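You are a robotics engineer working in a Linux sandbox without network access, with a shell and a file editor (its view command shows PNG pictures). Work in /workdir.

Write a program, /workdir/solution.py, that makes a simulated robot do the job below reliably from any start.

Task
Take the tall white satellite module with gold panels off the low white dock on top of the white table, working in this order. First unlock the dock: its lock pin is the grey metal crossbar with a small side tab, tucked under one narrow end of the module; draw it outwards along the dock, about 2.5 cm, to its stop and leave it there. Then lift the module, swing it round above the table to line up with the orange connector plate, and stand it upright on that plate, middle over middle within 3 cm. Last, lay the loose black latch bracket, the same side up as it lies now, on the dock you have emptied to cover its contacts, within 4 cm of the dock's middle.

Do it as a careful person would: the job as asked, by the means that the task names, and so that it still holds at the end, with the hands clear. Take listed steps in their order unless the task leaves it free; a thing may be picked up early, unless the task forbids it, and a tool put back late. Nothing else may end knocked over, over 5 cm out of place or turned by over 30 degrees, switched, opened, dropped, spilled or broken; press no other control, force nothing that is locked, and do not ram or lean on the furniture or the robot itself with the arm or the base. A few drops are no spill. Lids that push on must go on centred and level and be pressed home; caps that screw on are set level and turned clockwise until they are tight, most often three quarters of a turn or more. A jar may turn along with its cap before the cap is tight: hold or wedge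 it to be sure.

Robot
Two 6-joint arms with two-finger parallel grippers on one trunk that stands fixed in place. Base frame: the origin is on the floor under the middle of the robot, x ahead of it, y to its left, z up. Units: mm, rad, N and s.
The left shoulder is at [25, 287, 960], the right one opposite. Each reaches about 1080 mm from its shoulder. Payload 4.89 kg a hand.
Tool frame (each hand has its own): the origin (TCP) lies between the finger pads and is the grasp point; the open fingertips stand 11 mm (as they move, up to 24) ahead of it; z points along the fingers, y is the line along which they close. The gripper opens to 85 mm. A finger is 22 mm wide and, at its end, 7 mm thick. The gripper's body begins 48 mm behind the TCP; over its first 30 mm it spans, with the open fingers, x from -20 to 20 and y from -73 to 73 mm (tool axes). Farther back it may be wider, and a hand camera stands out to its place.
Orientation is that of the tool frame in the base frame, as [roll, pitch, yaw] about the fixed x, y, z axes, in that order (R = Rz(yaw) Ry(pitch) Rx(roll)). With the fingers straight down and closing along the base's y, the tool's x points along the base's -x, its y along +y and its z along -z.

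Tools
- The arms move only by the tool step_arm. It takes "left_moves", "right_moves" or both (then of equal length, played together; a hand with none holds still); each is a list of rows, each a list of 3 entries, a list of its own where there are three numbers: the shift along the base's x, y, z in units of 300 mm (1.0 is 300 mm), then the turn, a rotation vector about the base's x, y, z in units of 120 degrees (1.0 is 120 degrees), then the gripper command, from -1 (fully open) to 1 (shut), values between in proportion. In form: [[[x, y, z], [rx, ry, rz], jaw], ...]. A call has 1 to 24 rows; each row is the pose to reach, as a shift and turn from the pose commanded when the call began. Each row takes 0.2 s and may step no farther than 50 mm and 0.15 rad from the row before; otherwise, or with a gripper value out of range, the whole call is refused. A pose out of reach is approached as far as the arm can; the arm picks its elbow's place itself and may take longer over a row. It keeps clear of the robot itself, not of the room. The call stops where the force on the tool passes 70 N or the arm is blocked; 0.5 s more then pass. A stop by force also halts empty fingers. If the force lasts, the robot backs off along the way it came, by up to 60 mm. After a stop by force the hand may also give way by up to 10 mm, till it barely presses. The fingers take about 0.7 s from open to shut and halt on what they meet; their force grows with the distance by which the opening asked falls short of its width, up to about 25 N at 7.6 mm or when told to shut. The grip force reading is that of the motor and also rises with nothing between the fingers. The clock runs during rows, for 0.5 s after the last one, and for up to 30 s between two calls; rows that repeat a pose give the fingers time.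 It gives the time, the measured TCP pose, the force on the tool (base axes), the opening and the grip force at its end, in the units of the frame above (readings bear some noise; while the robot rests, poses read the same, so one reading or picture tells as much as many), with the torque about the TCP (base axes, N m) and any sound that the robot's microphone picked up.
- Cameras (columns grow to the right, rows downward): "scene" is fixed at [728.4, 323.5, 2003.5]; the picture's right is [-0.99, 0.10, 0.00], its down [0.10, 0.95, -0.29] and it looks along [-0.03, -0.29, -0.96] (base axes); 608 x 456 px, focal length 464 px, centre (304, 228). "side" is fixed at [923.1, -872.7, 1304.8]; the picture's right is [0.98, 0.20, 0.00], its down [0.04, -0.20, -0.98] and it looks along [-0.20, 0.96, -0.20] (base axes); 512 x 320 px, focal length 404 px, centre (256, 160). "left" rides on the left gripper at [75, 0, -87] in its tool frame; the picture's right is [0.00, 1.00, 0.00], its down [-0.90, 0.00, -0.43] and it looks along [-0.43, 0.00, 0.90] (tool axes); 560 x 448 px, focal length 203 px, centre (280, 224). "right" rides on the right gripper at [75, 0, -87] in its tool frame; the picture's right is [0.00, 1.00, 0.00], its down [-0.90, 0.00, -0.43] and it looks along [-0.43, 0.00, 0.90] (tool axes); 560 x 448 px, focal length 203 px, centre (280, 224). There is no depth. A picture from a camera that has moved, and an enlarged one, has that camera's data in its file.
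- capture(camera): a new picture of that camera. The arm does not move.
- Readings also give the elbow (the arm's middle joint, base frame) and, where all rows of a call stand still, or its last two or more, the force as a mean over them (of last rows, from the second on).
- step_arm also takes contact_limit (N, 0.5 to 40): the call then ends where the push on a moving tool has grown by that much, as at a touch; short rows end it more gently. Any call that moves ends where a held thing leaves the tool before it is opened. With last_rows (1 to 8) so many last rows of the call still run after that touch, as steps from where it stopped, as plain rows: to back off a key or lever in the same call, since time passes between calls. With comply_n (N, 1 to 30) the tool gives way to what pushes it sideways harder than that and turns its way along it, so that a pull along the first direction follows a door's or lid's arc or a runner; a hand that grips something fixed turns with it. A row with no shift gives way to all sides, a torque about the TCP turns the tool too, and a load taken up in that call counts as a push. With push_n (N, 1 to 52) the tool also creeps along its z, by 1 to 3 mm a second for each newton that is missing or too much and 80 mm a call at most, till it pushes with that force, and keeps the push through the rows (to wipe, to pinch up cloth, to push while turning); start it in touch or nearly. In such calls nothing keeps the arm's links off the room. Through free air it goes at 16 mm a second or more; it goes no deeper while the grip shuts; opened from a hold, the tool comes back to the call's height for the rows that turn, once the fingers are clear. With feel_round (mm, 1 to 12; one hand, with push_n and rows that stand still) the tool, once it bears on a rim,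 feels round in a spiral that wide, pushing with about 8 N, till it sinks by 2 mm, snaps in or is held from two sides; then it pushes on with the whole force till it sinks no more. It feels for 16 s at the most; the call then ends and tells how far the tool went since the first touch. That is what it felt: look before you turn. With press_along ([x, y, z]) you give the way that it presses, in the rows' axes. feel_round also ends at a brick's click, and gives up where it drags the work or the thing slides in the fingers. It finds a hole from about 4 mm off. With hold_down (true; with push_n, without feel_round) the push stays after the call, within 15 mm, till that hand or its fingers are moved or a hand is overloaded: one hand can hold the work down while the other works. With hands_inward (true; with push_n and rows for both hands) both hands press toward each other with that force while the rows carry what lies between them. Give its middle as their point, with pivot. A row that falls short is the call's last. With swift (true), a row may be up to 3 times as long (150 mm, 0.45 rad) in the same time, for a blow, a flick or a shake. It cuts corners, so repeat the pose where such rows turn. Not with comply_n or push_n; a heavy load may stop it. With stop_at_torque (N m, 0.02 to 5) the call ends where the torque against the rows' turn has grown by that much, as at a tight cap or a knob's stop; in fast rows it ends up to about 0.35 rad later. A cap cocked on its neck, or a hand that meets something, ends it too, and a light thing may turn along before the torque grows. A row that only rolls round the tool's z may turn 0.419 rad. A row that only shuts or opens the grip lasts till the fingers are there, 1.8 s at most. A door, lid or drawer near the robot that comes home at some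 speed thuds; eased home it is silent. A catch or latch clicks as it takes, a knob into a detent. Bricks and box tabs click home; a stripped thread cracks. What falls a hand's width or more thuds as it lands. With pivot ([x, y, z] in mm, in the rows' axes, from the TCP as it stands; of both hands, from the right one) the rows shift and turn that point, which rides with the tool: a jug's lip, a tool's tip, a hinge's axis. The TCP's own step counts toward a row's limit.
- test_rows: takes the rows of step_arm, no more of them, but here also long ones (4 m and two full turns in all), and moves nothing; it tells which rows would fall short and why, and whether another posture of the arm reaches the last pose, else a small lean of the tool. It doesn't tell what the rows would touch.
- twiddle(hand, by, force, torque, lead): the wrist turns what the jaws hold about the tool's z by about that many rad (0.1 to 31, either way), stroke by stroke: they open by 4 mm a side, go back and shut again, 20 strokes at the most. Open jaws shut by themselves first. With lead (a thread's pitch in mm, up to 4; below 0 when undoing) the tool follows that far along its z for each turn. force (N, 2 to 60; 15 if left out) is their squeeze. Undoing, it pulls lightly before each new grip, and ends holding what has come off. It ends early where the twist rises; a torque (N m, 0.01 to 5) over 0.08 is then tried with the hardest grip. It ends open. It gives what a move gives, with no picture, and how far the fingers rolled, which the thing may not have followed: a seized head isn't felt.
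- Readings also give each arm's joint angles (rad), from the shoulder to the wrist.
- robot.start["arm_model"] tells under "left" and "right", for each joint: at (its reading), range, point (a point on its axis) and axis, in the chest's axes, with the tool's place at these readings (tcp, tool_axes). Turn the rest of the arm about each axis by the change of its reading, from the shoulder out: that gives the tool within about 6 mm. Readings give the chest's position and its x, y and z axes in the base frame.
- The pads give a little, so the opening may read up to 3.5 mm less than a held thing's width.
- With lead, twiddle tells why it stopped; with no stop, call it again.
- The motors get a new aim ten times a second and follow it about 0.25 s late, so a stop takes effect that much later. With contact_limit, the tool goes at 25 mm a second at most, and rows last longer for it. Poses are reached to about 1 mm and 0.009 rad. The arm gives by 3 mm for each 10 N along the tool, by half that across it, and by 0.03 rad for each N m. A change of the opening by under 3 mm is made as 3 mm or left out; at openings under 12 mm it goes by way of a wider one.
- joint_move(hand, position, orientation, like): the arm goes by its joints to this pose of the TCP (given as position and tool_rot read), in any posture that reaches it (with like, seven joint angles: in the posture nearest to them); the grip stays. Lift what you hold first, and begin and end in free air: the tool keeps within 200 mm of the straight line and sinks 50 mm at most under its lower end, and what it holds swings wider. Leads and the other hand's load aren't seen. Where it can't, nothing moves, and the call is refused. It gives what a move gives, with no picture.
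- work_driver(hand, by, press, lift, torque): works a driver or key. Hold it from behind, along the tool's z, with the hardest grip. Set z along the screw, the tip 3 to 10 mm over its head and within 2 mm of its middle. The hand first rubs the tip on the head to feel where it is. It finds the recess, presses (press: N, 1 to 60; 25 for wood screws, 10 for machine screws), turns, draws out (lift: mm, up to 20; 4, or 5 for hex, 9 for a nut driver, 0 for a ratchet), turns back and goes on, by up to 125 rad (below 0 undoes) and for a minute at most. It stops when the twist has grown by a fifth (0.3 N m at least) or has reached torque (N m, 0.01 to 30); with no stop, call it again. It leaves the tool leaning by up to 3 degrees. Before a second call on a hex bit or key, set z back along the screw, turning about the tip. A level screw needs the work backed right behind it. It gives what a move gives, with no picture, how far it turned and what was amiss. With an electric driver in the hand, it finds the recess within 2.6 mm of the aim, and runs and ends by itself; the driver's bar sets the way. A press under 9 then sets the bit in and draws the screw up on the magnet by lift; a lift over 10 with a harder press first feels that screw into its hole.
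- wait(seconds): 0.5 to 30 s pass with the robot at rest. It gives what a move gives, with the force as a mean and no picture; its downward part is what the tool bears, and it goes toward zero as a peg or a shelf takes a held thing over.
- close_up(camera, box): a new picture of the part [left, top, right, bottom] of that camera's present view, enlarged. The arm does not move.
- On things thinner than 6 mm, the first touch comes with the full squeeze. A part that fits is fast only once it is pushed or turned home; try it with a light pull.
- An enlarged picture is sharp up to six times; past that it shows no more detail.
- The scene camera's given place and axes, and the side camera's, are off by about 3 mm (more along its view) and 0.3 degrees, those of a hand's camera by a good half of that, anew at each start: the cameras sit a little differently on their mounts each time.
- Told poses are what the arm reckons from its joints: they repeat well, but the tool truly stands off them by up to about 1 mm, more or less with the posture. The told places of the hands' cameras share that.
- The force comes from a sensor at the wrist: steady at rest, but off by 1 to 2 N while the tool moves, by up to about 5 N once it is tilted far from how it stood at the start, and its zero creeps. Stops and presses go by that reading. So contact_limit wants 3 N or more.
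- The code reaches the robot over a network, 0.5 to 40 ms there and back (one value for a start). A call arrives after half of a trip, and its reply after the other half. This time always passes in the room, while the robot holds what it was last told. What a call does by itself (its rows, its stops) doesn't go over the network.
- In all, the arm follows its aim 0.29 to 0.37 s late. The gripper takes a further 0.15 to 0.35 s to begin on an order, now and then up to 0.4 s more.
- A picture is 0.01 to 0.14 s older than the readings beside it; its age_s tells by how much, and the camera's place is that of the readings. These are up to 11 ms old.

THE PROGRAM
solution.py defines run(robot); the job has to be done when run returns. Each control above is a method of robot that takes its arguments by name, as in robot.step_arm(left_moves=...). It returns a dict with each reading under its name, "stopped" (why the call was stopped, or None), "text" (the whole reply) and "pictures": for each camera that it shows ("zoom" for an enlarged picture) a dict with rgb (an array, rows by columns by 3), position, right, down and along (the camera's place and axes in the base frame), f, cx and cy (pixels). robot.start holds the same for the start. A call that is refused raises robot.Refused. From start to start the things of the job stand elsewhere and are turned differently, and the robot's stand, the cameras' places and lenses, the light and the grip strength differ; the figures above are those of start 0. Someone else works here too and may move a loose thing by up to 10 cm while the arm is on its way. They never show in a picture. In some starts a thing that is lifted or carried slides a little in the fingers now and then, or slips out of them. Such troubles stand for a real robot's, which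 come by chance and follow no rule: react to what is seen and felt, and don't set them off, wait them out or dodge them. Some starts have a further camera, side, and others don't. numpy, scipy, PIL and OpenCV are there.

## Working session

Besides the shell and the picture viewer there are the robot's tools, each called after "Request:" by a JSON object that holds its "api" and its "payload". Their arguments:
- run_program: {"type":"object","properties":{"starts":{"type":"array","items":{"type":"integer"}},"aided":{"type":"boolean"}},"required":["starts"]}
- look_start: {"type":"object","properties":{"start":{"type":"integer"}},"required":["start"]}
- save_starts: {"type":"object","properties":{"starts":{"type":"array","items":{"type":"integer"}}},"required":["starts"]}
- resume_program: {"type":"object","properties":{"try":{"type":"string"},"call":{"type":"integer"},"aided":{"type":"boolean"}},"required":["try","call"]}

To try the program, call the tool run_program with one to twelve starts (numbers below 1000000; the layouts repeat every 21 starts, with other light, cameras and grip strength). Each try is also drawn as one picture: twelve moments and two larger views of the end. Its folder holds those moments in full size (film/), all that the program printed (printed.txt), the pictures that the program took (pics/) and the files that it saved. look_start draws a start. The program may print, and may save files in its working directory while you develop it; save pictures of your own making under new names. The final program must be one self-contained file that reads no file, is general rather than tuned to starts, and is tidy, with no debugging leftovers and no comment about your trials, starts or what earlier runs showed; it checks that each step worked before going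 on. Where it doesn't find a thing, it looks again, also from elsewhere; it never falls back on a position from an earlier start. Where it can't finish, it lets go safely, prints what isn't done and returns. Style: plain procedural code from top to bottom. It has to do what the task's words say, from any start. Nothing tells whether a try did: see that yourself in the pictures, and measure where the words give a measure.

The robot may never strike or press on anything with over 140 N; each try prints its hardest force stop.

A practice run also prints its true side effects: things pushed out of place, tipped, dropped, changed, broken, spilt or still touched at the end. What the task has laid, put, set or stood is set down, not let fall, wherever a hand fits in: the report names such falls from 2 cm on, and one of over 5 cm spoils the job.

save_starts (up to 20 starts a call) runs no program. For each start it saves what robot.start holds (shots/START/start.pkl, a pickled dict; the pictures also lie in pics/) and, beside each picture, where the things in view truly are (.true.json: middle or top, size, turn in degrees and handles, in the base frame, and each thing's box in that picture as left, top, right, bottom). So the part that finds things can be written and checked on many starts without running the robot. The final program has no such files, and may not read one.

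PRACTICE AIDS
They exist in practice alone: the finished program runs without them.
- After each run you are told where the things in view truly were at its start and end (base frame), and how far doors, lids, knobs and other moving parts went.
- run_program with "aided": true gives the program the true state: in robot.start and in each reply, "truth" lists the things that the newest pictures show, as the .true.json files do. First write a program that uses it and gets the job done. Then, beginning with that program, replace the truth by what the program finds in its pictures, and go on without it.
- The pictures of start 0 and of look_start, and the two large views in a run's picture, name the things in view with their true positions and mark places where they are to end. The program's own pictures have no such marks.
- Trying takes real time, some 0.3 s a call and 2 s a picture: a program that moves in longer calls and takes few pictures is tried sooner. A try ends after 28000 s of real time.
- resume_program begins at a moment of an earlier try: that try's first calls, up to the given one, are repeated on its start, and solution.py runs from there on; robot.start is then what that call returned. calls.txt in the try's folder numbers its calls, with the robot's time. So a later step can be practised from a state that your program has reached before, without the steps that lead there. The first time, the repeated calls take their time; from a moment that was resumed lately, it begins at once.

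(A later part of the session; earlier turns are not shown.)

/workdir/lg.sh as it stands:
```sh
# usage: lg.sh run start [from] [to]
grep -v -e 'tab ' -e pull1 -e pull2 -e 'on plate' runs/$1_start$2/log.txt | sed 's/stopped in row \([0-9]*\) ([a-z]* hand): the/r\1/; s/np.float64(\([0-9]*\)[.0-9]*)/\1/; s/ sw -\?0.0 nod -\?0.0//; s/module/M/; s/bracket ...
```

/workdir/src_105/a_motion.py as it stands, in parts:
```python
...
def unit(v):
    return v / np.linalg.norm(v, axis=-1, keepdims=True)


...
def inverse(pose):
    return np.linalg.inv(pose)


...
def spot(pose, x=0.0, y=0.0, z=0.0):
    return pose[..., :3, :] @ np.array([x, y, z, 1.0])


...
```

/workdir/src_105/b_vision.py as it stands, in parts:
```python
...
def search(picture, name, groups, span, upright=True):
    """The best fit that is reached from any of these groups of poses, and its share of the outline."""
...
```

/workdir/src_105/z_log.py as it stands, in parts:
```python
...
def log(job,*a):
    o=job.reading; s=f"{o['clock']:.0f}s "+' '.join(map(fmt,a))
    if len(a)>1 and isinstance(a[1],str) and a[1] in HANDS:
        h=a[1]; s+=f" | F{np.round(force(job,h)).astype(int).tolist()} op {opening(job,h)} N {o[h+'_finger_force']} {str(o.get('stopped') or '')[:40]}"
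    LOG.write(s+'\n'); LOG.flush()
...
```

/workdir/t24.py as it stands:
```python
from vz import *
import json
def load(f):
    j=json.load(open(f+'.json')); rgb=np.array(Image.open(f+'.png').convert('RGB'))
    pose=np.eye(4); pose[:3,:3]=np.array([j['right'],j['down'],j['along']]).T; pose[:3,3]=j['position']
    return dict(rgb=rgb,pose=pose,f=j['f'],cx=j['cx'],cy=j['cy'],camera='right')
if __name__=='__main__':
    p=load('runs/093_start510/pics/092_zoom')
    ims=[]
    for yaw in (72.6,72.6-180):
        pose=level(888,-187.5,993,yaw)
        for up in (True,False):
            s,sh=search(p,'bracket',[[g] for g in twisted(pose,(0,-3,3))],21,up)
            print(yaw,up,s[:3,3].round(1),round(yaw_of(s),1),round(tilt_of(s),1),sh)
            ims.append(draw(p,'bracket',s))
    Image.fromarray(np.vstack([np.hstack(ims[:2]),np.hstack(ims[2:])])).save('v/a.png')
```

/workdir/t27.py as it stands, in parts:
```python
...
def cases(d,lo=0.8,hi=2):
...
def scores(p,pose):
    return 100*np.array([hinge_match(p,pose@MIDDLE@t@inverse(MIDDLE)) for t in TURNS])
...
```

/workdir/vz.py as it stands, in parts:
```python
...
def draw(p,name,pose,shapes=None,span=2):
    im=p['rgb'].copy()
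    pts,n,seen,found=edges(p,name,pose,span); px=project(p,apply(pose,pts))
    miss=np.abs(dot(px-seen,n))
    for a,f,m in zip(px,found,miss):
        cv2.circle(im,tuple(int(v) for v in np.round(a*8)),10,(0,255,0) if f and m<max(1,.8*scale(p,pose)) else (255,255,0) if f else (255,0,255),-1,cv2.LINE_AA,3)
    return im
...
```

Request:
{"api": "run_program", "payload": {"starts": [529,530,531,532,533,534,535,536,537,538,539,540]}}

```text
start 529: the program ran to its end; ended at 263 s after 108 calls; force stops 0; side effects: none; picture: runs/105_start529/film.png
truly, at the start (base frame, mm): corner dock lock pin middle [860.0, -246.0, 985.0], slid to 26.0 (shut 0.0, open 26.0); satellite module middle [892.0, -189.0, 1100.0], turned -107.0 degrees; spare connector plate middle [764.0, 268.0, 942.0], turned -32.0 degrees; small latch bracket middle [747.0, -30.0, 930.0], turned -180.0 degrees; corner dock middle [892.0, -189.0, 956.0], turned -107.0 degrees
truly, at the end (base frame, mm): corner dock lock pin middle [852.0, -271.0, 985.0], slid to -0.0 (shut 0.0, open 26.0); satellite module middle [770.0, 280.0, 1072.0], turned -32.0 degrees; spare connector plate middle [764.0, 268.0, 942.0], turned -32.0 degrees; small latch bracket middle [895.0, -190.0, 1005.0], turned 72.0 degrees; corner dock middle [892.0, -189.0, 956.0], turned -107.0 degrees
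truly, parts that move: corner dock lock pin slides from 0 (shut) to 26 (open) mm: 26 at the start, -0 to 26 on the way, -0 at the end; corner dock contact block slides from 0 (shut) to 3 (open) mm: -0 at the start, -0 to 1.7 on the way, -0 at the end

start 530: the program ran to its end; ended at 325 s after 143 calls; force stops 0; side effects: none; picture: runs/105_start530/film.png
truly, at the start (base frame, mm): corner dock lock pin middle [832.0, 383.0, 985.0], slid to 26.0 (shut 0.0, open 26.0); satellite module middle [815.0, 447.0, 1100.0], turned -62.0 degrees; spare connector plate middle [474.0, 581.0, 942.0], turned -52.0 degrees; small latch bracket middle [717.0, 267.0, 930.0], turned 67.0 degrees; corner dock middle [815.0, 447.0, 956.0], turned -62.0 degrees
truly, at the end (base frame, mm): corner dock lock pin middle [843.0, 362.0, 985.0], slid to 1.8 (shut 0.0, open 26.0); satellite module middle [483.0, 589.0, 1072.0], turned -53.0 degrees; spare connector plate middle [474.0, 581.0, 942.0], turned -52.0 degrees; small latch bracket middle [815.0, 446.0, 1005.0], turned 117.0 degrees; corner dock middle [815.0, 447.0, 956.0], turned -62.0 degrees
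truly, parts that move: corner dock lock pin slides from 0 (shut) to 26 (open) mm: 26 at the start, -0 to 26 on the way, 1.8 at the end; corner dock contact block slides from 0 (shut) to 3 (open) mm: -0 at the start, -0 to 1.7 on the way, -0 at the end

start 531: the program ran to its end; ended at 260 s after 102 calls; force stops 0; side effects: module tipped; module was dropped, not set down; picture: runs/105_start531/film.png
truly, at the start (base frame, mm): corner dock lock pin middle [860.0, -246.0, 985.0], slid to 26.0 (shut 0.0, open 26.0); satellite module middle [892.0, -189.0, 1100.0], turned -107.0 degrees; spare connector plate middle [700.0, 91.0, 942.0], turned -30.0 degrees; small latch bracket middle [692.0, -188.0, 930.0], turned -34.0 degrees; corner dock middle [892.0, -189.0, 956.0], turned -107.0 degrees
truly, at the end (base frame, mm): corner dock lock pin middle [852.0, -271.0, 985.0], slid to -0.0 (shut 0.0, open 26.0); satellite module middle [944.0, 210.0, 982.0], turned -98.0 degrees; spare connector plate middle [697.0, 92.0, 942.0], turned -29.0 degrees; small latch bracket middle [692.0, -188.0, 930.0], turned -34.0 degrees; corner dock middle [892.0, -189.0, 956.0], turned -107.0 degrees
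truly, parts that move: corner dock lock pin slides from 0 (shut) to 26 (open) mm: 26 at the start, -0 to 26 on the way, -0 at the end; corner dock contact block slides from 0 (shut) to 3 (open) mm: -0 at the start, -0 to -0 on the way, -0 at the end
Stopped: no camera could be brought to the module. Not done: stand the module on the plate; lay the bracket on the dock; check that the module still stands on the plate

start 532: the program ran to its end; ended at 140 s after 58 calls; force stops 0; side effects: module tipped; module was dropped, not set down; picture: runs/105_start532/film.png
truly, at the start (base frame, mm): corner dock lock pin middle [789.0, -529.0, 985.0], slid to 26.0 (shut 0.0, open 26.0); satellite module middle [822.0, -472.0, 1100.0], turned -107.0 degrees; spare connector plate middle [813.0, 3.0, 942.0], turned -110.0 degrees; small latch bracket middle [632.0, -398.0, 930.0], turned -21.0 degrees; corner dock middle [822.0, -472.0, 956.0], turned -107.0 degrees
truly, at the end (base frame, mm): corner dock lock pin middle [781.0, -554.0, 985.0], slid to -0.0 (shut 0.0, open 26.0); satellite module middle [1062.0, -97.0, 982.0], turned -109.0 degrees; spare connector plate middle [799.0, 9.0, 942.0], turned -111.0 degrees; small latch bracket middle [632.0, -398.0, 930.0], turned -21.0 degrees; corner dock middle [822.0, -472.0, 956.0], turned -107.0 degrees
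truly, parts that move: corner dock lock pin slides from 0 (shut) to 26 (open) mm: 26 at the start, -0 to 26 on the way, -0 at the end
Stopped: no camera could be brought to the module. Not done: stand the module on the plate; lay the bracket on the dock; check that the module still stands on the plate

start 533: the program ran to its end; ended at 173 s after 81 calls; force stops 0; side effects: none; picture: runs/105_start533/film.png
truly, at the start (base frame, mm): corner dock lock pin middle [932.0, 183.0, 985.0], slid to 26.0 (shut 0.0, open 26.0); satellite module middle [915.0, 247.0, 1100.0], turned -62.0 degrees; spare connector plate middle [585.0, 409.0, 942.0], turned -67.0 degrees; small latch bracket middle [732.0, 95.0, 930.0], turned 163.0 degrees; corner dock middle [915.0, 247.0, 956.0], turned -62.0 degrees
truly, at the end (base frame, mm): corner dock lock pin middle [944.0, 160.0, 985.0], slid to -0.0 (shut 0.0, open 26.0); satellite module middle [600.0, 412.0, 1072.0], turned -66.0 degrees; spare connector plate middle [585.0, 409.0, 942.0], turned -67.0 degrees; small latch bracket middle [914.0, 246.0, 1005.0], turned 118.0 degrees; corner dock middle [915.0, 247.0, 956.0], turned -62.0 degrees
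truly, parts that move: corner dock lock pin slides from 0 (shut) to 26 (open) mm: 26 at the start, -0 to 26 on the way, -0 at the end; corner dock contact block slides from 0 (shut) to 3 (open) mm: -0 at the start, -0 to -0 on the way, -0 at the end

start 534: the program ran to its end; ended at 277 s after 116 calls; force stops 0; side effects: none; picture: runs/105_start534/film.png
truly, at the start (base frame, mm): corner dock lock pin middle [860.0, -458.0, 985.0], slid to 26.0 (shut 0.0, open 26.0); satellite module middle [893.0, -401.0, 1100.0], turned -107.0 degrees; spare connector plate middle [774.0, 88.0, 942.0], turned -81.0 degrees; small latch bracket middle [680.0, -312.0, 930.0], turned -23.0 degrees; corner dock middle [893.0, -401.0, 956.0], turned -107.0 degrees
truly, at the end (base frame, mm): corner dock lock pin middle [852.0, -483.0, 985.0], slid to -0.0 (shut 0.0, open 26.0); satellite module middle [782.0, 87.0, 1072.0], turned -81.0 degrees; spare connector plate middle [772.0, 87.0, 942.0], turned -81.0 degrees; small latch bracket middle [896.0, -400.0, 1005.0], turned 73.0 degrees; corner dock middle [893.0, -401.0, 956.0], turned -107.0 degrees
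truly, parts that move: corner dock lock pin slides from 0 (shut) to 26 (open) mm: 26 at the start, -0 to 26 on the way, -0 at the end; corner dock contact block slides from 0 (shut) to 3 (open) mm: -0 at the start, -0 to 1.5 on the way, -0 at the end

start 535: the program ran to its end; ended at 259 s after 108 calls; force stops 0; side effects: none; picture: runs/105_start535/film.png
truly, at the start (base frame, mm): corner dock lock pin middle [930.0, -105.0, 985.0], slid to 26.0 (shut 0.0, open 26.0); satellite module middle [963.0, -47.0, 1100.0], turned -107.0 degrees; spare connector plate middle [855.0, 360.0, 942.0], turned -119.0 degrees; small latch bracket middle [800.0, 28.0, 930.0], turned -154.0 degrees; corner dock middle [963.0, -47.0, 956.0], turned -107.0 degrees
truly, at the end (base frame, mm): corner dock lock pin middle [922.0, -130.0, 985.0], slid to -0.0 (shut 0.0, open 26.0); satellite module middle [863.0, 354.0, 1072.0], turned -119.0 degrees; spare connector plate middle [855.0, 360.0, 942.0], turned -119.0 degrees; small latch bracket middle [965.0, -47.0, 1005.0], turned -107.0 degrees; corner dock middle [963.0, -47.0, 956.0], turned -107.0 degrees
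truly, parts that move: corner dock lock pin slides from 0 (shut) to 26 (open) mm: 26 at the start, -0 to 26 on the way, -0 at the end; corner dock contact block slides from 0 (shut) to 3 (open) mm: -0 at the start, -0 to 1.8 on the way, -0 at the end

start 536: the program ran to its end; ended at 178 s after 82 calls; force stops 0; side effects: none; picture: runs/105_start536/film.png
truly, at the start (base frame, mm): corner dock lock pin middle [733.0, 18.0, 985.0], slid to 26.0 (shut 0.0, open 26.0); satellite module middle [797.0, 35.0, 1100.0], turned -152.0 degrees; spare connector plate middle [903.0, 341.0, 942.0], turned -127.0 degrees; small latch bracket middle [559.0, 158.0, 930.0], turned 162.0 degrees; corner dock middle [797.0, 35.0, 956.0], turned -152.0 degrees; connector plate middle [597.0, -230.0, 942.0], turned -92.0 degrees
truly, at the end (base frame, mm): corner dock lock pin middle [710.0, 6.0, 985.0], slid to -0.0 (shut 0.0, open 26.0); satellite module middle [910.0, 334.0, 1072.0], turned -128.0 degrees; spare connector plate middle [903.0, 341.0, 942.0], turned -127.0 degrees; small latch bracket middle [794.0, 36.0, 1005.0], turned 27.0 degrees; corner dock middle [797.0, 35.0, 956.0], turned -152.0 degrees
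truly, parts that move: corner dock lock pin slides from 0 (shut) to 26 (open) mm: 26 at the start, -0 to 26 on the way, -0 at the end; corner dock contact block slides from 0 (shut) to 3 (open) mm: -0 at the start, -0 to -0 on the way, -0 at the end

start 537: the program ran to its end; ended at 309 s after 101 calls; force stops 0; side effects: module tipped; module on the floor; spare plate on the floor; spare plate was pushed out of place; module was dropped, not set down; picture: runs/105_start537/film.png
truly, at the start (base frame, mm): corner dock lock pin middle [860.0, -317.0, 985.0], slid to 26.0 (shut 0.0, open 26.0); satellite module middle [893.0, -259.0, 1100.0], turned -107.0 degrees; spare connector plate middle [740.0, 140.0, 942.0], turned 145.0 degrees; small latch bracket middle [739.0, -189.0, 930.0], turned -122.0 degrees; corner dock middle [893.0, -259.0, 956.0], turned -107.0 degrees
truly, at the end (base frame, mm): corner dock lock pin middle [852.0, -342.0, 985.0], slid to -0.0 (shut 0.0, open 26.0); satellite module middle [528.0, 240.0, 60.0], turned 156.0 degrees; spare connector plate middle [313.0, -53.0, 27.0], turned -85.0 degrees; small latch bracket middle [739.0, -189.0, 930.0], turned -122.0 degrees; corner dock middle [893.0, -259.0, 956.0], turned -107.0 degrees
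truly, parts that move: corner dock lock pin slides from 0 (shut) to 26 (open) mm: 26 at the start, -0 to 26 on the way, -0 at the end
Stopped: the module was not found. Not done: stand the module on the plate; lay the bracket on the dock; check that the module still stands on the plate

start 538: the program ran to its end; ended at 254 s after 104 calls; force stops 0; side effects: none; picture: runs/105_start538/film.png
truly, at the start (base frame, mm): corner dock lock pin middle [789.0, -529.0, 985.0], slid to 26.0 (shut 0.0, open 26.0); satellite module middle [822.0, -472.0, 1100.0], turned -107.0 degrees; spare connector plate middle [870.0, 78.0, 942.0], turned -178.0 degrees; small latch bracket middle [653.0, -285.0, 930.0], turned 127.0 degrees; corner dock middle [822.0, -472.0, 956.0], turned -107.0 degrees
truly, at the end (base frame, mm): corner dock lock pin middle [781.0, -554.0, 985.0], slid to -0.0 (shut 0.0, open 26.0); satellite module middle [867.0, 69.0, 1072.0], turned -178.0 degrees; spare connector plate middle [870.0, 78.0, 942.0], turned -179.0 degrees; small latch bracket middle [827.0, -467.0, 1005.0], turned 73.0 degrees; corner dock middle [822.0, -472.0, 956.0], turned -107.0 degrees
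truly, parts that move: corner dock lock pin slides from 0 (shut) to 26 (open) mm: 26 at the start, -0 to 26 on the way, -0 at the end; corner dock contact block slides from 0 (shut) to 3 (open) mm: -0 at the start, -0 to 1.7 on the way, -0 at the end

start 539: the program ran to its end; ended at 236 s after 102 calls; force stops 0; side effects: none; picture: runs/105_start539/film.png
truly, at the start (base frame, mm): corner dock lock pin middle [860.0, -600.0, 985.0], slid to 26.0 (shut 0.0, open 26.0); satellite module middle [893.0, -542.0, 1100.0], turned -107.0 degrees; spare connector plate middle [853.0, 0.0, 942.0], turned 137.0 degrees; small latch bracket middle [682.0, -434.0, 930.0], turned 137.0 degrees; corner dock middle [893.0, -542.0, 956.0], turned -107.0 degrees
truly, at the end (base frame, mm): corner dock lock pin middle [852.0, -625.0, 985.0], slid to 0.0 (shut 0.0, open 26.0); satellite module middle [854.0, 3.0, 1089.0], turned -48.0 degrees; spare connector plate middle [853.0, 0.0, 942.0], turned 137.0 degrees; small latch bracket middle [890.0, -544.0, 1005.0], turned 73.0 degrees; corner dock middle [893.0, -542.0, 956.0], turned -107.0 degrees
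truly, parts that move: corner dock lock pin slides from 0 (shut) to 26 (open) mm: 26 at the start, -0 to 26 on the way, 0 at the end; corner dock contact block slides from 0 (shut) to 3 (open) mm: -0 at the start, -0 to -0 on the way, -0 at the end

start 540: the program ran to its end; ended at 269 s after 112 calls; force stops 0; side effects: none; picture: runs/105_start540/film.png
truly, at the start (base frame, mm): corner dock lock pin middle [1001.0, -246.0, 985.0], slid to 26.0 (shut 0.0, open 26.0); satellite module middle [1034.0, -189.0, 1100.0], turned -107.0 degrees; spare connector plate middle [942.0, 350.0, 942.0], turned 40.0 degrees; small latch bracket middle [813.0, -115.0, 930.0], turned 178.0 degrees; corner dock middle [1034.0, -189.0, 956.0], turned -107.0 degrees
truly, at the end (base frame, mm): corner dock lock pin middle [993.0, -271.0, 985.0], slid to 0.0 (shut 0.0, open 26.0); satellite module middle [942.0, 348.0, 1089.0], turned -134.0 degrees; spare connector plate middle [942.0, 350.0, 942.0], turned 40.0 degrees; small latch bracket middle [1036.0, -174.0, 1005.0], turned 73.0 degrees; corner dock middle [1034.0, -189.0, 956.0], turned -107.0 degrees
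truly, parts that move: corner dock lock pin slides from 0 (shut) to 26 (open) mm: 26 at the start, -0 to 26 on the way, 0 at the end; corner dock contact block slides from 0 (shut) to 3 (open) mm: -0 at the start, -0 to 1.5 on the way, -0 at the end
```

```bash
cd /workdir; for s in 531 532 537; do echo "== $s"; sh lg.sh 105 $s 5 48 | grep -v -e 'sighting' -e 'inspect plate' | cut -c1-150; done
```

```text
== 531
38s inspect M R [892.7 -189.9 973.1 yaw -107.0 sw 0.3 nod -0.2] 1.00
43s plan (45, [('r', (30, 0, 0, 4))]) 0 [709.0 105.4 947.0 yaw -30.7]
64s narrow R | F[1, 1, 1] op 28.9 N 0.1 
67s deep R 1.30 | F[0, 1, 1] op 29.6 N 1.4 r14 forc
68s bar shut R -0.30 | F[0, 0, 4] op 25.7 N 33.5 
83s watch M R [698.9 91.0 981.4 yaw -30.8 sw 9.1 nod -0.3] 0.97 slid [-2.   4.1 -5.2] 5.10
83s watch plate R [699.0 91.5 917.9 yaw -30.5 sw 0.1 nod -0.1] 0.94
83s miss R [ 0.6 12.  -2.6] 0.30 | F[0, 0, -14] op 26.1 N 33.3 
85s watch M R [705.1 101.1 978.1 yaw -30.9 sw 9.3 nod -0.0] 0.96 slid [-1.6  4.6 -5.8] 5.30
85s watch plate R [699.8 91.3 917.4 yaw -30.4] 0.95
85s miss R [1.1 0.4 0.2] 0.40 | F[0, 0, -13] op 26.1 N 33.6 
92s touch R 0.20 | F[0, 0, -11] op 26.1 N 33.4 r12 forc
92s watch M R [706.3 101.4 951.5 yaw -30.8 sw 8.9 nod -0.0] 0.97 slid [-1.   4.5 -5.9] 5.30
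95s rolled R | F[0, 1, -8] op 26.1 N 33.5 
96s watch M R [705.4 100.4 944.5 yaw -30.5 sw 0.2 nod 0.0] 0.93 slid [-0.9  4.9 -6.5] 5.30
96s stood R [-0.8 -0.2 0.1 yaw -0.0 sw 0.2 nod 0.0] | F[0, 3, -8] op 26.1 N 33.4 r5 force
96s release R [714.9 114.8 951.9 yaw -30.4 sw -9.1 nod 0.0] | F[0, 3, -8] op 26.1 N 33.4 r5 force
107s inspect M L [705.0 100.1 944.9 yaw -30.7 sw 0.2 nod -0.2] 0.94
107s inspect turned M L [812.1 36.9 1071.5 yaw 151.8 sw -177.6 nod -89.6] 0.85
107s roll plan (785, 'right', (35, -10, 0, 0), array([0., 0., 0.])) [896.7 -13.1 919.7 yaw -30.6]
128s narrow R | F[1, 2, 3] op 29.6 N 0.0 
133s deep R 8.10 | F[2, 2, 3] op 32.8 N 0.1 
134s bar shut R -1.10 | F[1, 1, 2] op 25.4 N 33.5 
153s righted R | F[4, -1, 12] op 25.4 N 34.1 
202s inspect M R [914.7 -13.5 918.6 yaw -33.2 sw 0.4 nod -0.9] 0.75
202s inspect turned M R [808.2 55.9 1041.2 yaw -82.2 sw 49.1 nod 88.1] 0.67
207s plan (38, [('r', (25, 30, 20, 4))]) 0 [708.2 105.3 947.0 yaw -29.7]
236s narrow R | F[2, 4, 4] op 28.5 N 2.3 
238s deep R -6.90 | F[2, 3, 1] op 28.5 N 1.0 r7 force
239s bar shut R 0.50 | F[2, 4, 3] op 25.7 N 34.0 
242s bar shut R 0.20 | F[3, 3, 4] op 25.4 N 34.0 
247s    !! R 204.60 r6 held thing L the tool; the commanded pose is now the measured one [ 0.36  0.7   0.55  1.86  1.79 -2.17] | F[0, 2, 1] op 0.0 N 2
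247s release R [871.3 -19.5 1016.8 yaw -33.5 sw -1.0 nod -0.3] | F[0, 2, 1] op 0.0 N 27.5 r6 held 
257s STOPPED no camera could be brought to the M
== 532
36s inspect M R [820.4 -469.3 974.9 yaw -107.1 sw 0.1 nod -0.1] 0.96
39s plan (33, [('r', (30, 0, 0, 2))]) 0 [828.9 -8.3 947.0 yaw -109.6]
60s narrow R | F[0, 0, -1] op 28.8 N 0.1 
63s deep R 2.10 | F[0, 0, 0] op 28.8 N 0.7 r15 forc
65s bar shut R -0.10 | F[0, 0, 1] op 25.9 N 43.4 
78s watch M R [786.8 8.2 972.8 yaw -109.3 sw 14.5 nod 0.1] 0.98 slid [ -0.9   8.4 -11.1] 12.40
78s watch plate R [816.7 4.9 919.4 yaw -109.6] 1.00
78s miss R [-5.6 41.6 11.2] -0.30 | F[0, 0, -15] op 26.8 N 44.2 
81s    !! R 2.50 r8 held thing L the tool; the commanded pose is now the measured one [ 0.48  0.82  0.4   1.75  2.06 -0.89] | F[0, -1, -1] op 0.0 N 35
81s release R [914.0 -32.1 1009.3 yaw -109.6 sw -12.0 nod 0.1] | F[0, -1, -1] op 0.0 N 35.3 r8 held 
140s STOPPED no camera could be brought to the M
== 537
35s inspect M R [894.2 -257.0 976.9 yaw -107.0 sw 0.2 nod 0.1] 0.94
39s plan (234, [('r', (30, -30, 0, 12)), ('r', (30, 50, 0, 12))]) None [660.0 -374.1 920.0 yaw -117.0]
79s narrow R | F[0, 1, 0] op 28.8 N 0.0 
81s deep R -0.00 | F[-1, 1, 0] op 29.5 N 0.6 r11 forc
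83s bar shut R -0.30 | F[-2, 2, 2] op 25.7 N 20.9 
88s    !! R r21 held thing L the tool | F[0, 1, 0] op 0.0 N 15.0 stopped in row 21 (right hand): the held
88s release R [897.8 -257.5 1012.3 yaw -107.0 sw -0.5 nod 0.1] | F[0, 1, 0] op 0.0 N 15.0 r21 held
102s inspect M R [902.9 -266.5 976.9 yaw -95.3 sw 0.2 nod 0.0] 0.98
106s plan (198, [('r', (35, 20, 45, 10))]) 2 [737.8 143.3 964.5 yaw -30.3]
145s narrow R | F[0, 0, 0] op 28.8 N 0.2 
147s deep R -3.00 | F[-2, -1, -1] op 29.5 N 1.0 r8 force
148s bar shut R -0.10 | F[0, 0, 0] op 26.4 N 21.5 
166s watch M R [730.0 115.3 1005.0 yaw -31.4 sw 18.0 nod -1.2] 0.97 slid [ 3.2  3.3 -8. ] 7.70
166s watch plate R [740.2 138.5 919.6 yaw 144.6] 0.98
166s miss R [ -4.2  28.8 -10.7] 1.00 | F[-1, 0, -13] op 26.9 N 20.7 
168s watch M R [739.0 137.0 994.2 yaw -30.4 sw 19.3 nod -1.2] 0.96 slid [ 3.1  4.1 -9. ] 12.90
168s watch plate R [739.8 138.5 920.1 yaw 144.6] 0.99
168s miss R [-0.4  5.7  1.9] 0.00 | F[-1, 0, -14] op 26.9 N 21.0 
169s watch M R [735.9 134.7 996.4 yaw -30.2 sw 21.8 nod -0.9] 0.95 slid [ 3.5  4.3 -9.7] 15.50
169s watch plate R [739.8 138.5 920.1 yaw 144.6] 0.99
169s miss R [ 1.3 10.1  1.5] -0.20 | F[0, 0, -13] op 26.9 N 20.4 
171s watch M R [736.4 136.9 999.0 yaw -29.0 sw 23.9 nod -0.2] 0.95 slid [  3.    5.4 -10.9] 21.50
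171s watch plate R [739.9 138.6 920.2 yaw 144.6] 0.98
171s miss R [ 3.3  8.9 -0.3] -1.40 | F[0, 0, -14] op 26.4 N 20.8 
172s    !! R 0.80 r4 held thing L the tool; the commanded pose is now the measured one [ 0.59  0.81  0.45  1.98  1.64 -1.93] | F[0, 1, 0] op 0.0 N 17.
172s release R [793.6 233.8 999.3 yaw -30.4 sw -12.1 nod -0.3] | F[0, 1, 0] op 0.0 N 17.0 r4 held 
174s    !! R 0.70 heard: thud, thud, thud, thud [ 0.59  0.81  0.45  1.98  1.64 -1.93] | F[0, 0, 0] op 48.5 N 0.0 
308s STOPPED the M was not found
```

View /workdir/runs/105_start531/film.png

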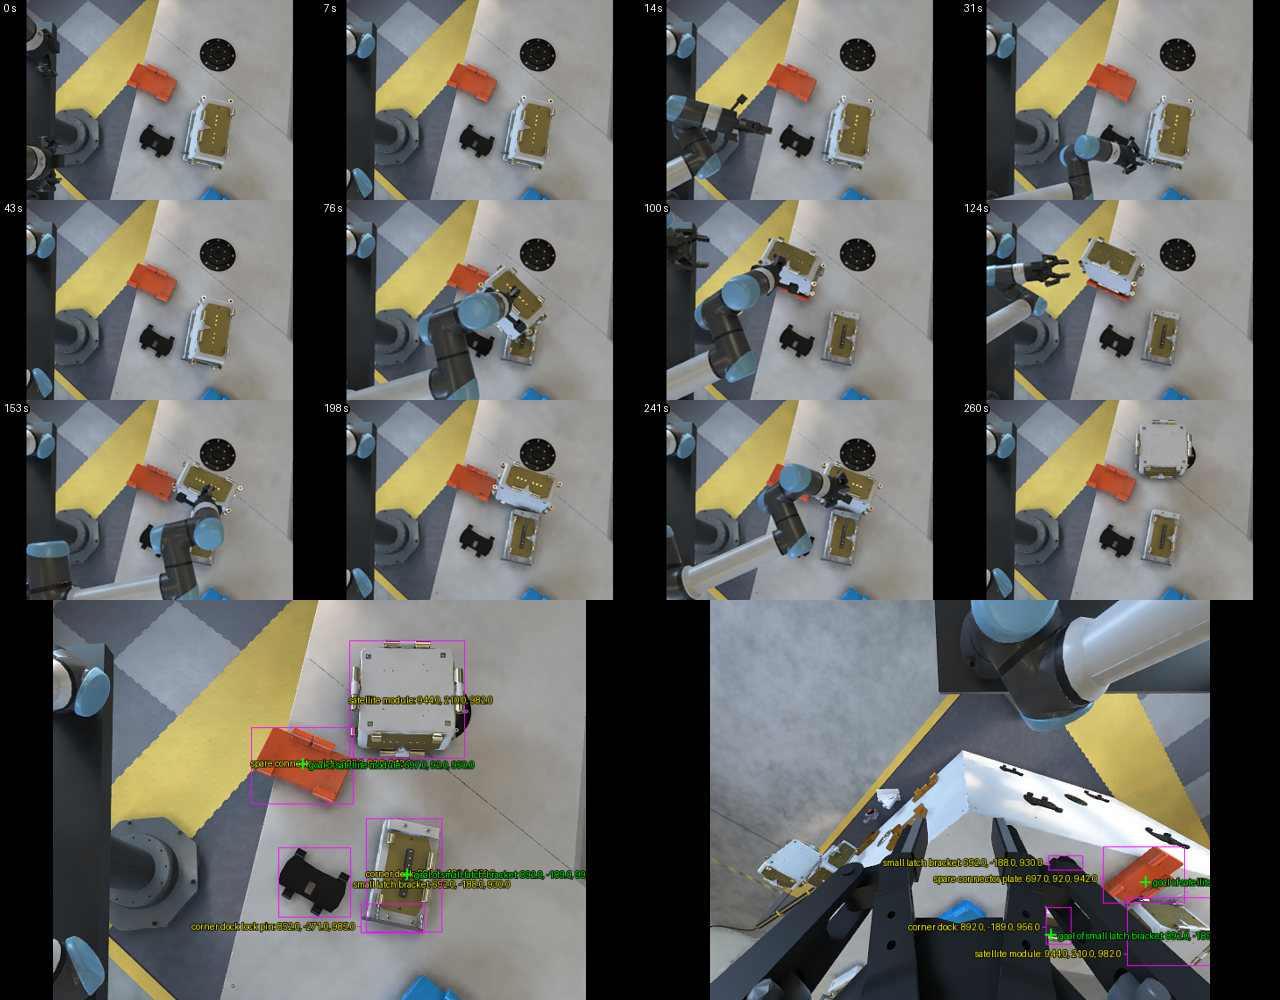

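View /workdir/runs/105_start532/film.png

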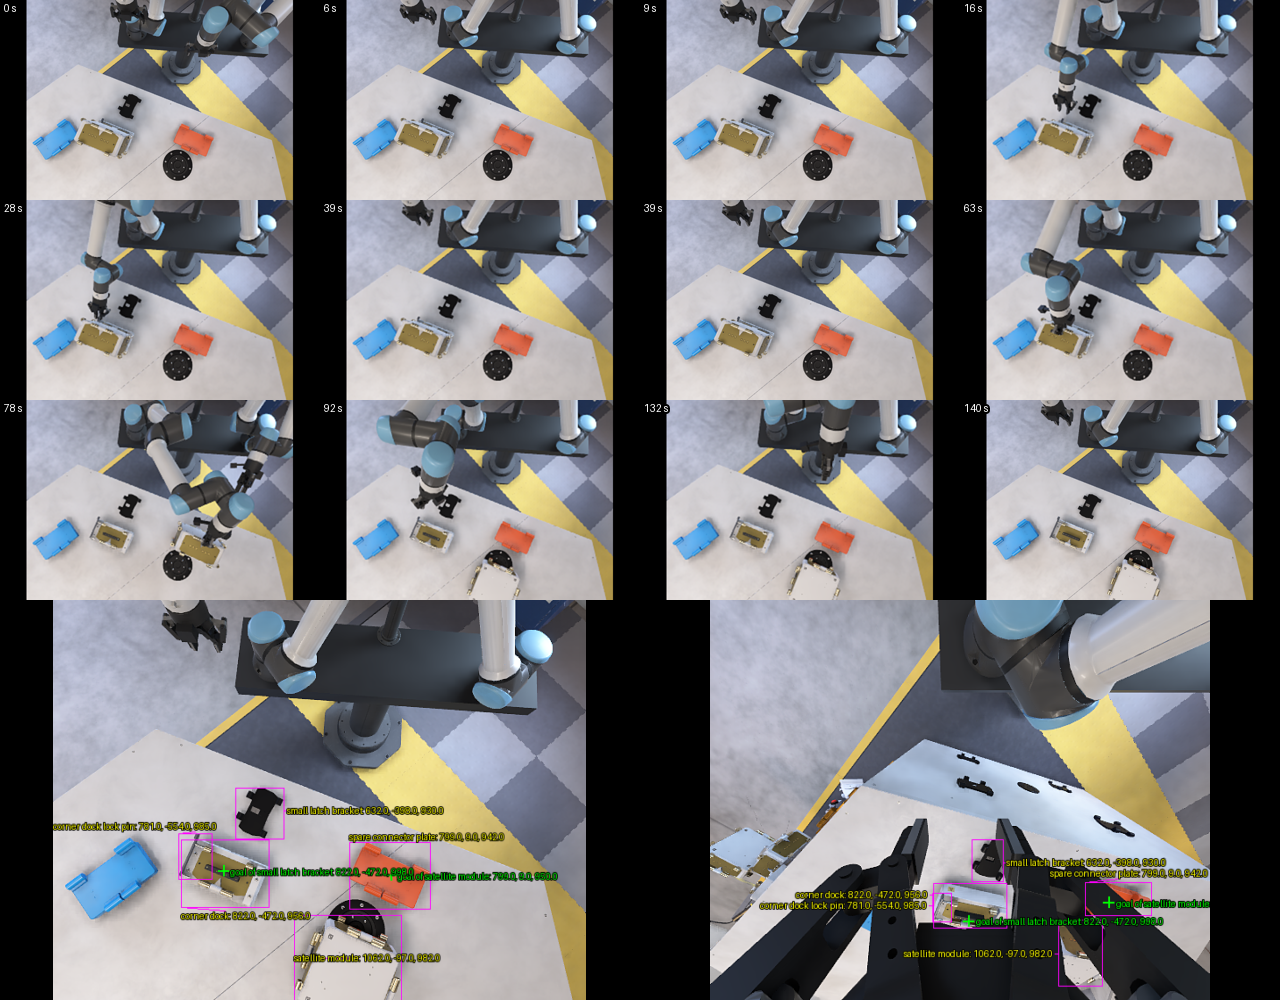

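```bash
cd /workdir; cat > st.py <<'E'
import re,glob,sys
rows=[]
for d in sorted(glob.glob('runs/08[3-9]_start*')+glob.glob('runs/09[0-4]_start*')+glob.glob('runs/10[5-9]_start*')+glob.glob('runs/1[1-9]?_start*')):
    try: L=open(d+'/log.txt').read().split('\n')
    except: continue
    cur=None
    for l in L:
        t=int(l.split('s')[0]) if l else 0
        m=re.search(r"plan \(np.float64\(([\d.]+)\), \[\('(\w)', \((\d+), (-?\d+), (\d+), (\d+)\)\).*\]\) (\w+)",l)
        if m and 'roll' not in l:
            cur=dict(d=d[5:],grip=m.group(3,4,5,6),goal=m.group(7),w=[],lost=None,t0=None,N=None,touch=None,deep=None); rows.append(cur)
        if cur is None: continue
        if 'bar shut' in l: cur['t0']=t; cur['N']=float(re.search(r' N ([\d.]+)',l).group(1))
        m=re.search(r'deep \w+ (-?[\d.]+)',l)
        if m: cur['deep']=float(m.group(1))
        m=re.search(r'slid \[ *(-?[\d.]+) +(-?[\d.]+) +(-?[\d.]+) *\] (-?[\d.]+)',l)
        if m and cur['touch'] is None: cur['w'].append((t,float(m.group(3)),float(m.group(4))))
        if ' touch ' in l and 'early' not in l: cur['touch']=t
        if ' release ' in l:
            if float(re.search(r' op ([\d.]+)',l).group(1))<10 and cur['t0']: cur['lost']=t
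            cur=None
rows=[r for r in rows if r['t0']]
print(len(rows),'carries; lost',sum(r['lost'] is not None for r in rows),'lost after watch',sum(r['lost'] is not None and len(r['w'])>0 for r in rows))
for r in rows:
    if r['lost'] or (r['w'] and (min(w[1] for w in r['w'])<-7.5 or max(w[2] for w in r['w'])>8)):
        print(r['d'][:3],r['d'][9:],'/'.join(r['grip']),r['goal'][0],'N',round(r['N']),'d',r['deep'],'LOST+%d'%(r['lost']-r['t0']) if r['lost'] else 'ok','T' if r['touch'] else '',' '.join(f"{w[1]:.0f}/{w[2]:.0f}" for w in r['w']))
E
python3 st.py
```

```text
106 carries; lost 20 lost after watch 2
086 458 30/10/0/2 1 N 45 d -2.9 LOST+3  
086 477 30/-10/0/2 2 N 36 d 1.3 LOST+3  
090 469 30/-10/0/6 0 N 30 d 3.2 LOST+3  
090 493 30/10/0/3 0 N 35 d -1.0 LOST+10  
090 498 30/-40/0/2 N N 39 d 1.7 LOST+3  
090 498 30/-30/40/2 N N 39 d 0.9 ok T -11/13 -11/14
092 435 30/-40/20/2 N N 44 d 1.1 LOST+3  
092 477 30/-50/20/2 N N 37 d 0.6 LOST+6  
092 483 30/-50/0/9 N N 26 d -0.3 LOST+9  
092 498 30/-40/20/2 N N 39 d 1.8 LOST+4  
092 500 25/10/0/5 0 N 32 d -5.3 LOST+4  
093 505 35/0/0/5 0 N 33 d -4.4 LOST+3  
093 508 25/-20/0/7 N N 27 d 1.0 LOST+7  
093 508 25/-20/0/7 1 N 28 d -3.4 LOST+8  
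093 514 30/10/0/2 0 N 44 d 0.6 ok T -9/9 -9/9 -9/9
105 530 25/0/0/2 0 N 37 d 0.4 LOST+5  
105 531 25/30/20/4 0 N 34 d -6.9 LOST+5  
105 532 30/0/0/2 0 N 43 d 2.1 LOST+16  -11/12
105 533 25/20/0/2 0 N 39 d -0.5 ok T -8/4 -9/7 -9/7
105 534 30/-30/0/12 0 N 19 d -2.8 LOST+10  
105 537 30/-30/0/12 N N 21 d -0.0 LOST+5  
105 537 35/20/45/10 2 N 22 d -3.0 LOST+24  -8/8 -9/13 -10/16 -11/22
105 539 30/20/20/6 1 N 30 d 2.8 LOST+4  
```

```bash
cd /workdir; cat > t38.py <<'E'
from t27 import *
ims=[]
for f,p,s,sh in cases('runs/105_start531',0.45):
    sc=scores(p,s)/100; print(f,round(sh,2),sc.round(1),unit(spot(inverse(s)@p['pose'])-[0,0,125]).round(2))
    ims.append(draw(p,'module',s))
Image.fromarray(np.hstack(ims[:3])).save('v/a.png')
E
python3 t38.py; grep -h "inspect turned" runs/105_*/log.txt | cut -c1-120
```

```text
runs/105_start531/pics/017_zoom 0.98 [ 5.2  2.2 -1.5  1.   1.5 -2.2 -5.2 -1. ] [-0.02 -0.93  0.37]
runs/105_start531/pics/033_zoom 1.0 [ 5.4  2.1 -1.6  0.7  1.6 -2.1 -5.4 -0.7] [-0.   -0.93  0.37]
runs/105_start531/pics/062_zoom 0.92 [ 2.2  1.7 -0.7  2.2  0.7 -1.7 -2.2 -2.2] [-0.81 -0.45  0.37]
runs/105_start531/pics/070_zoom 0.96 [ 1.8  1.6 -0.7  2.8  0.7 -1.6 -1.8 -2.8] [-0.81 -0.45  0.38]
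runs/105_start531/pics/101_zoom 0.73 [ 0.8  5.4  1.9  0.5 -1.9 -5.4 -0.8 -0.5] [ 0.1  -0.92  0.38]
107s inspect turned module left [812.1 36.9 1071.5 yaw 151.8 sw -177.6 nod -89.6] 0.85
202s inspect turned module right [808.2 55.9 1041.2 yaw -82.2 sw 49.1 nod 88.1] 0.67
```

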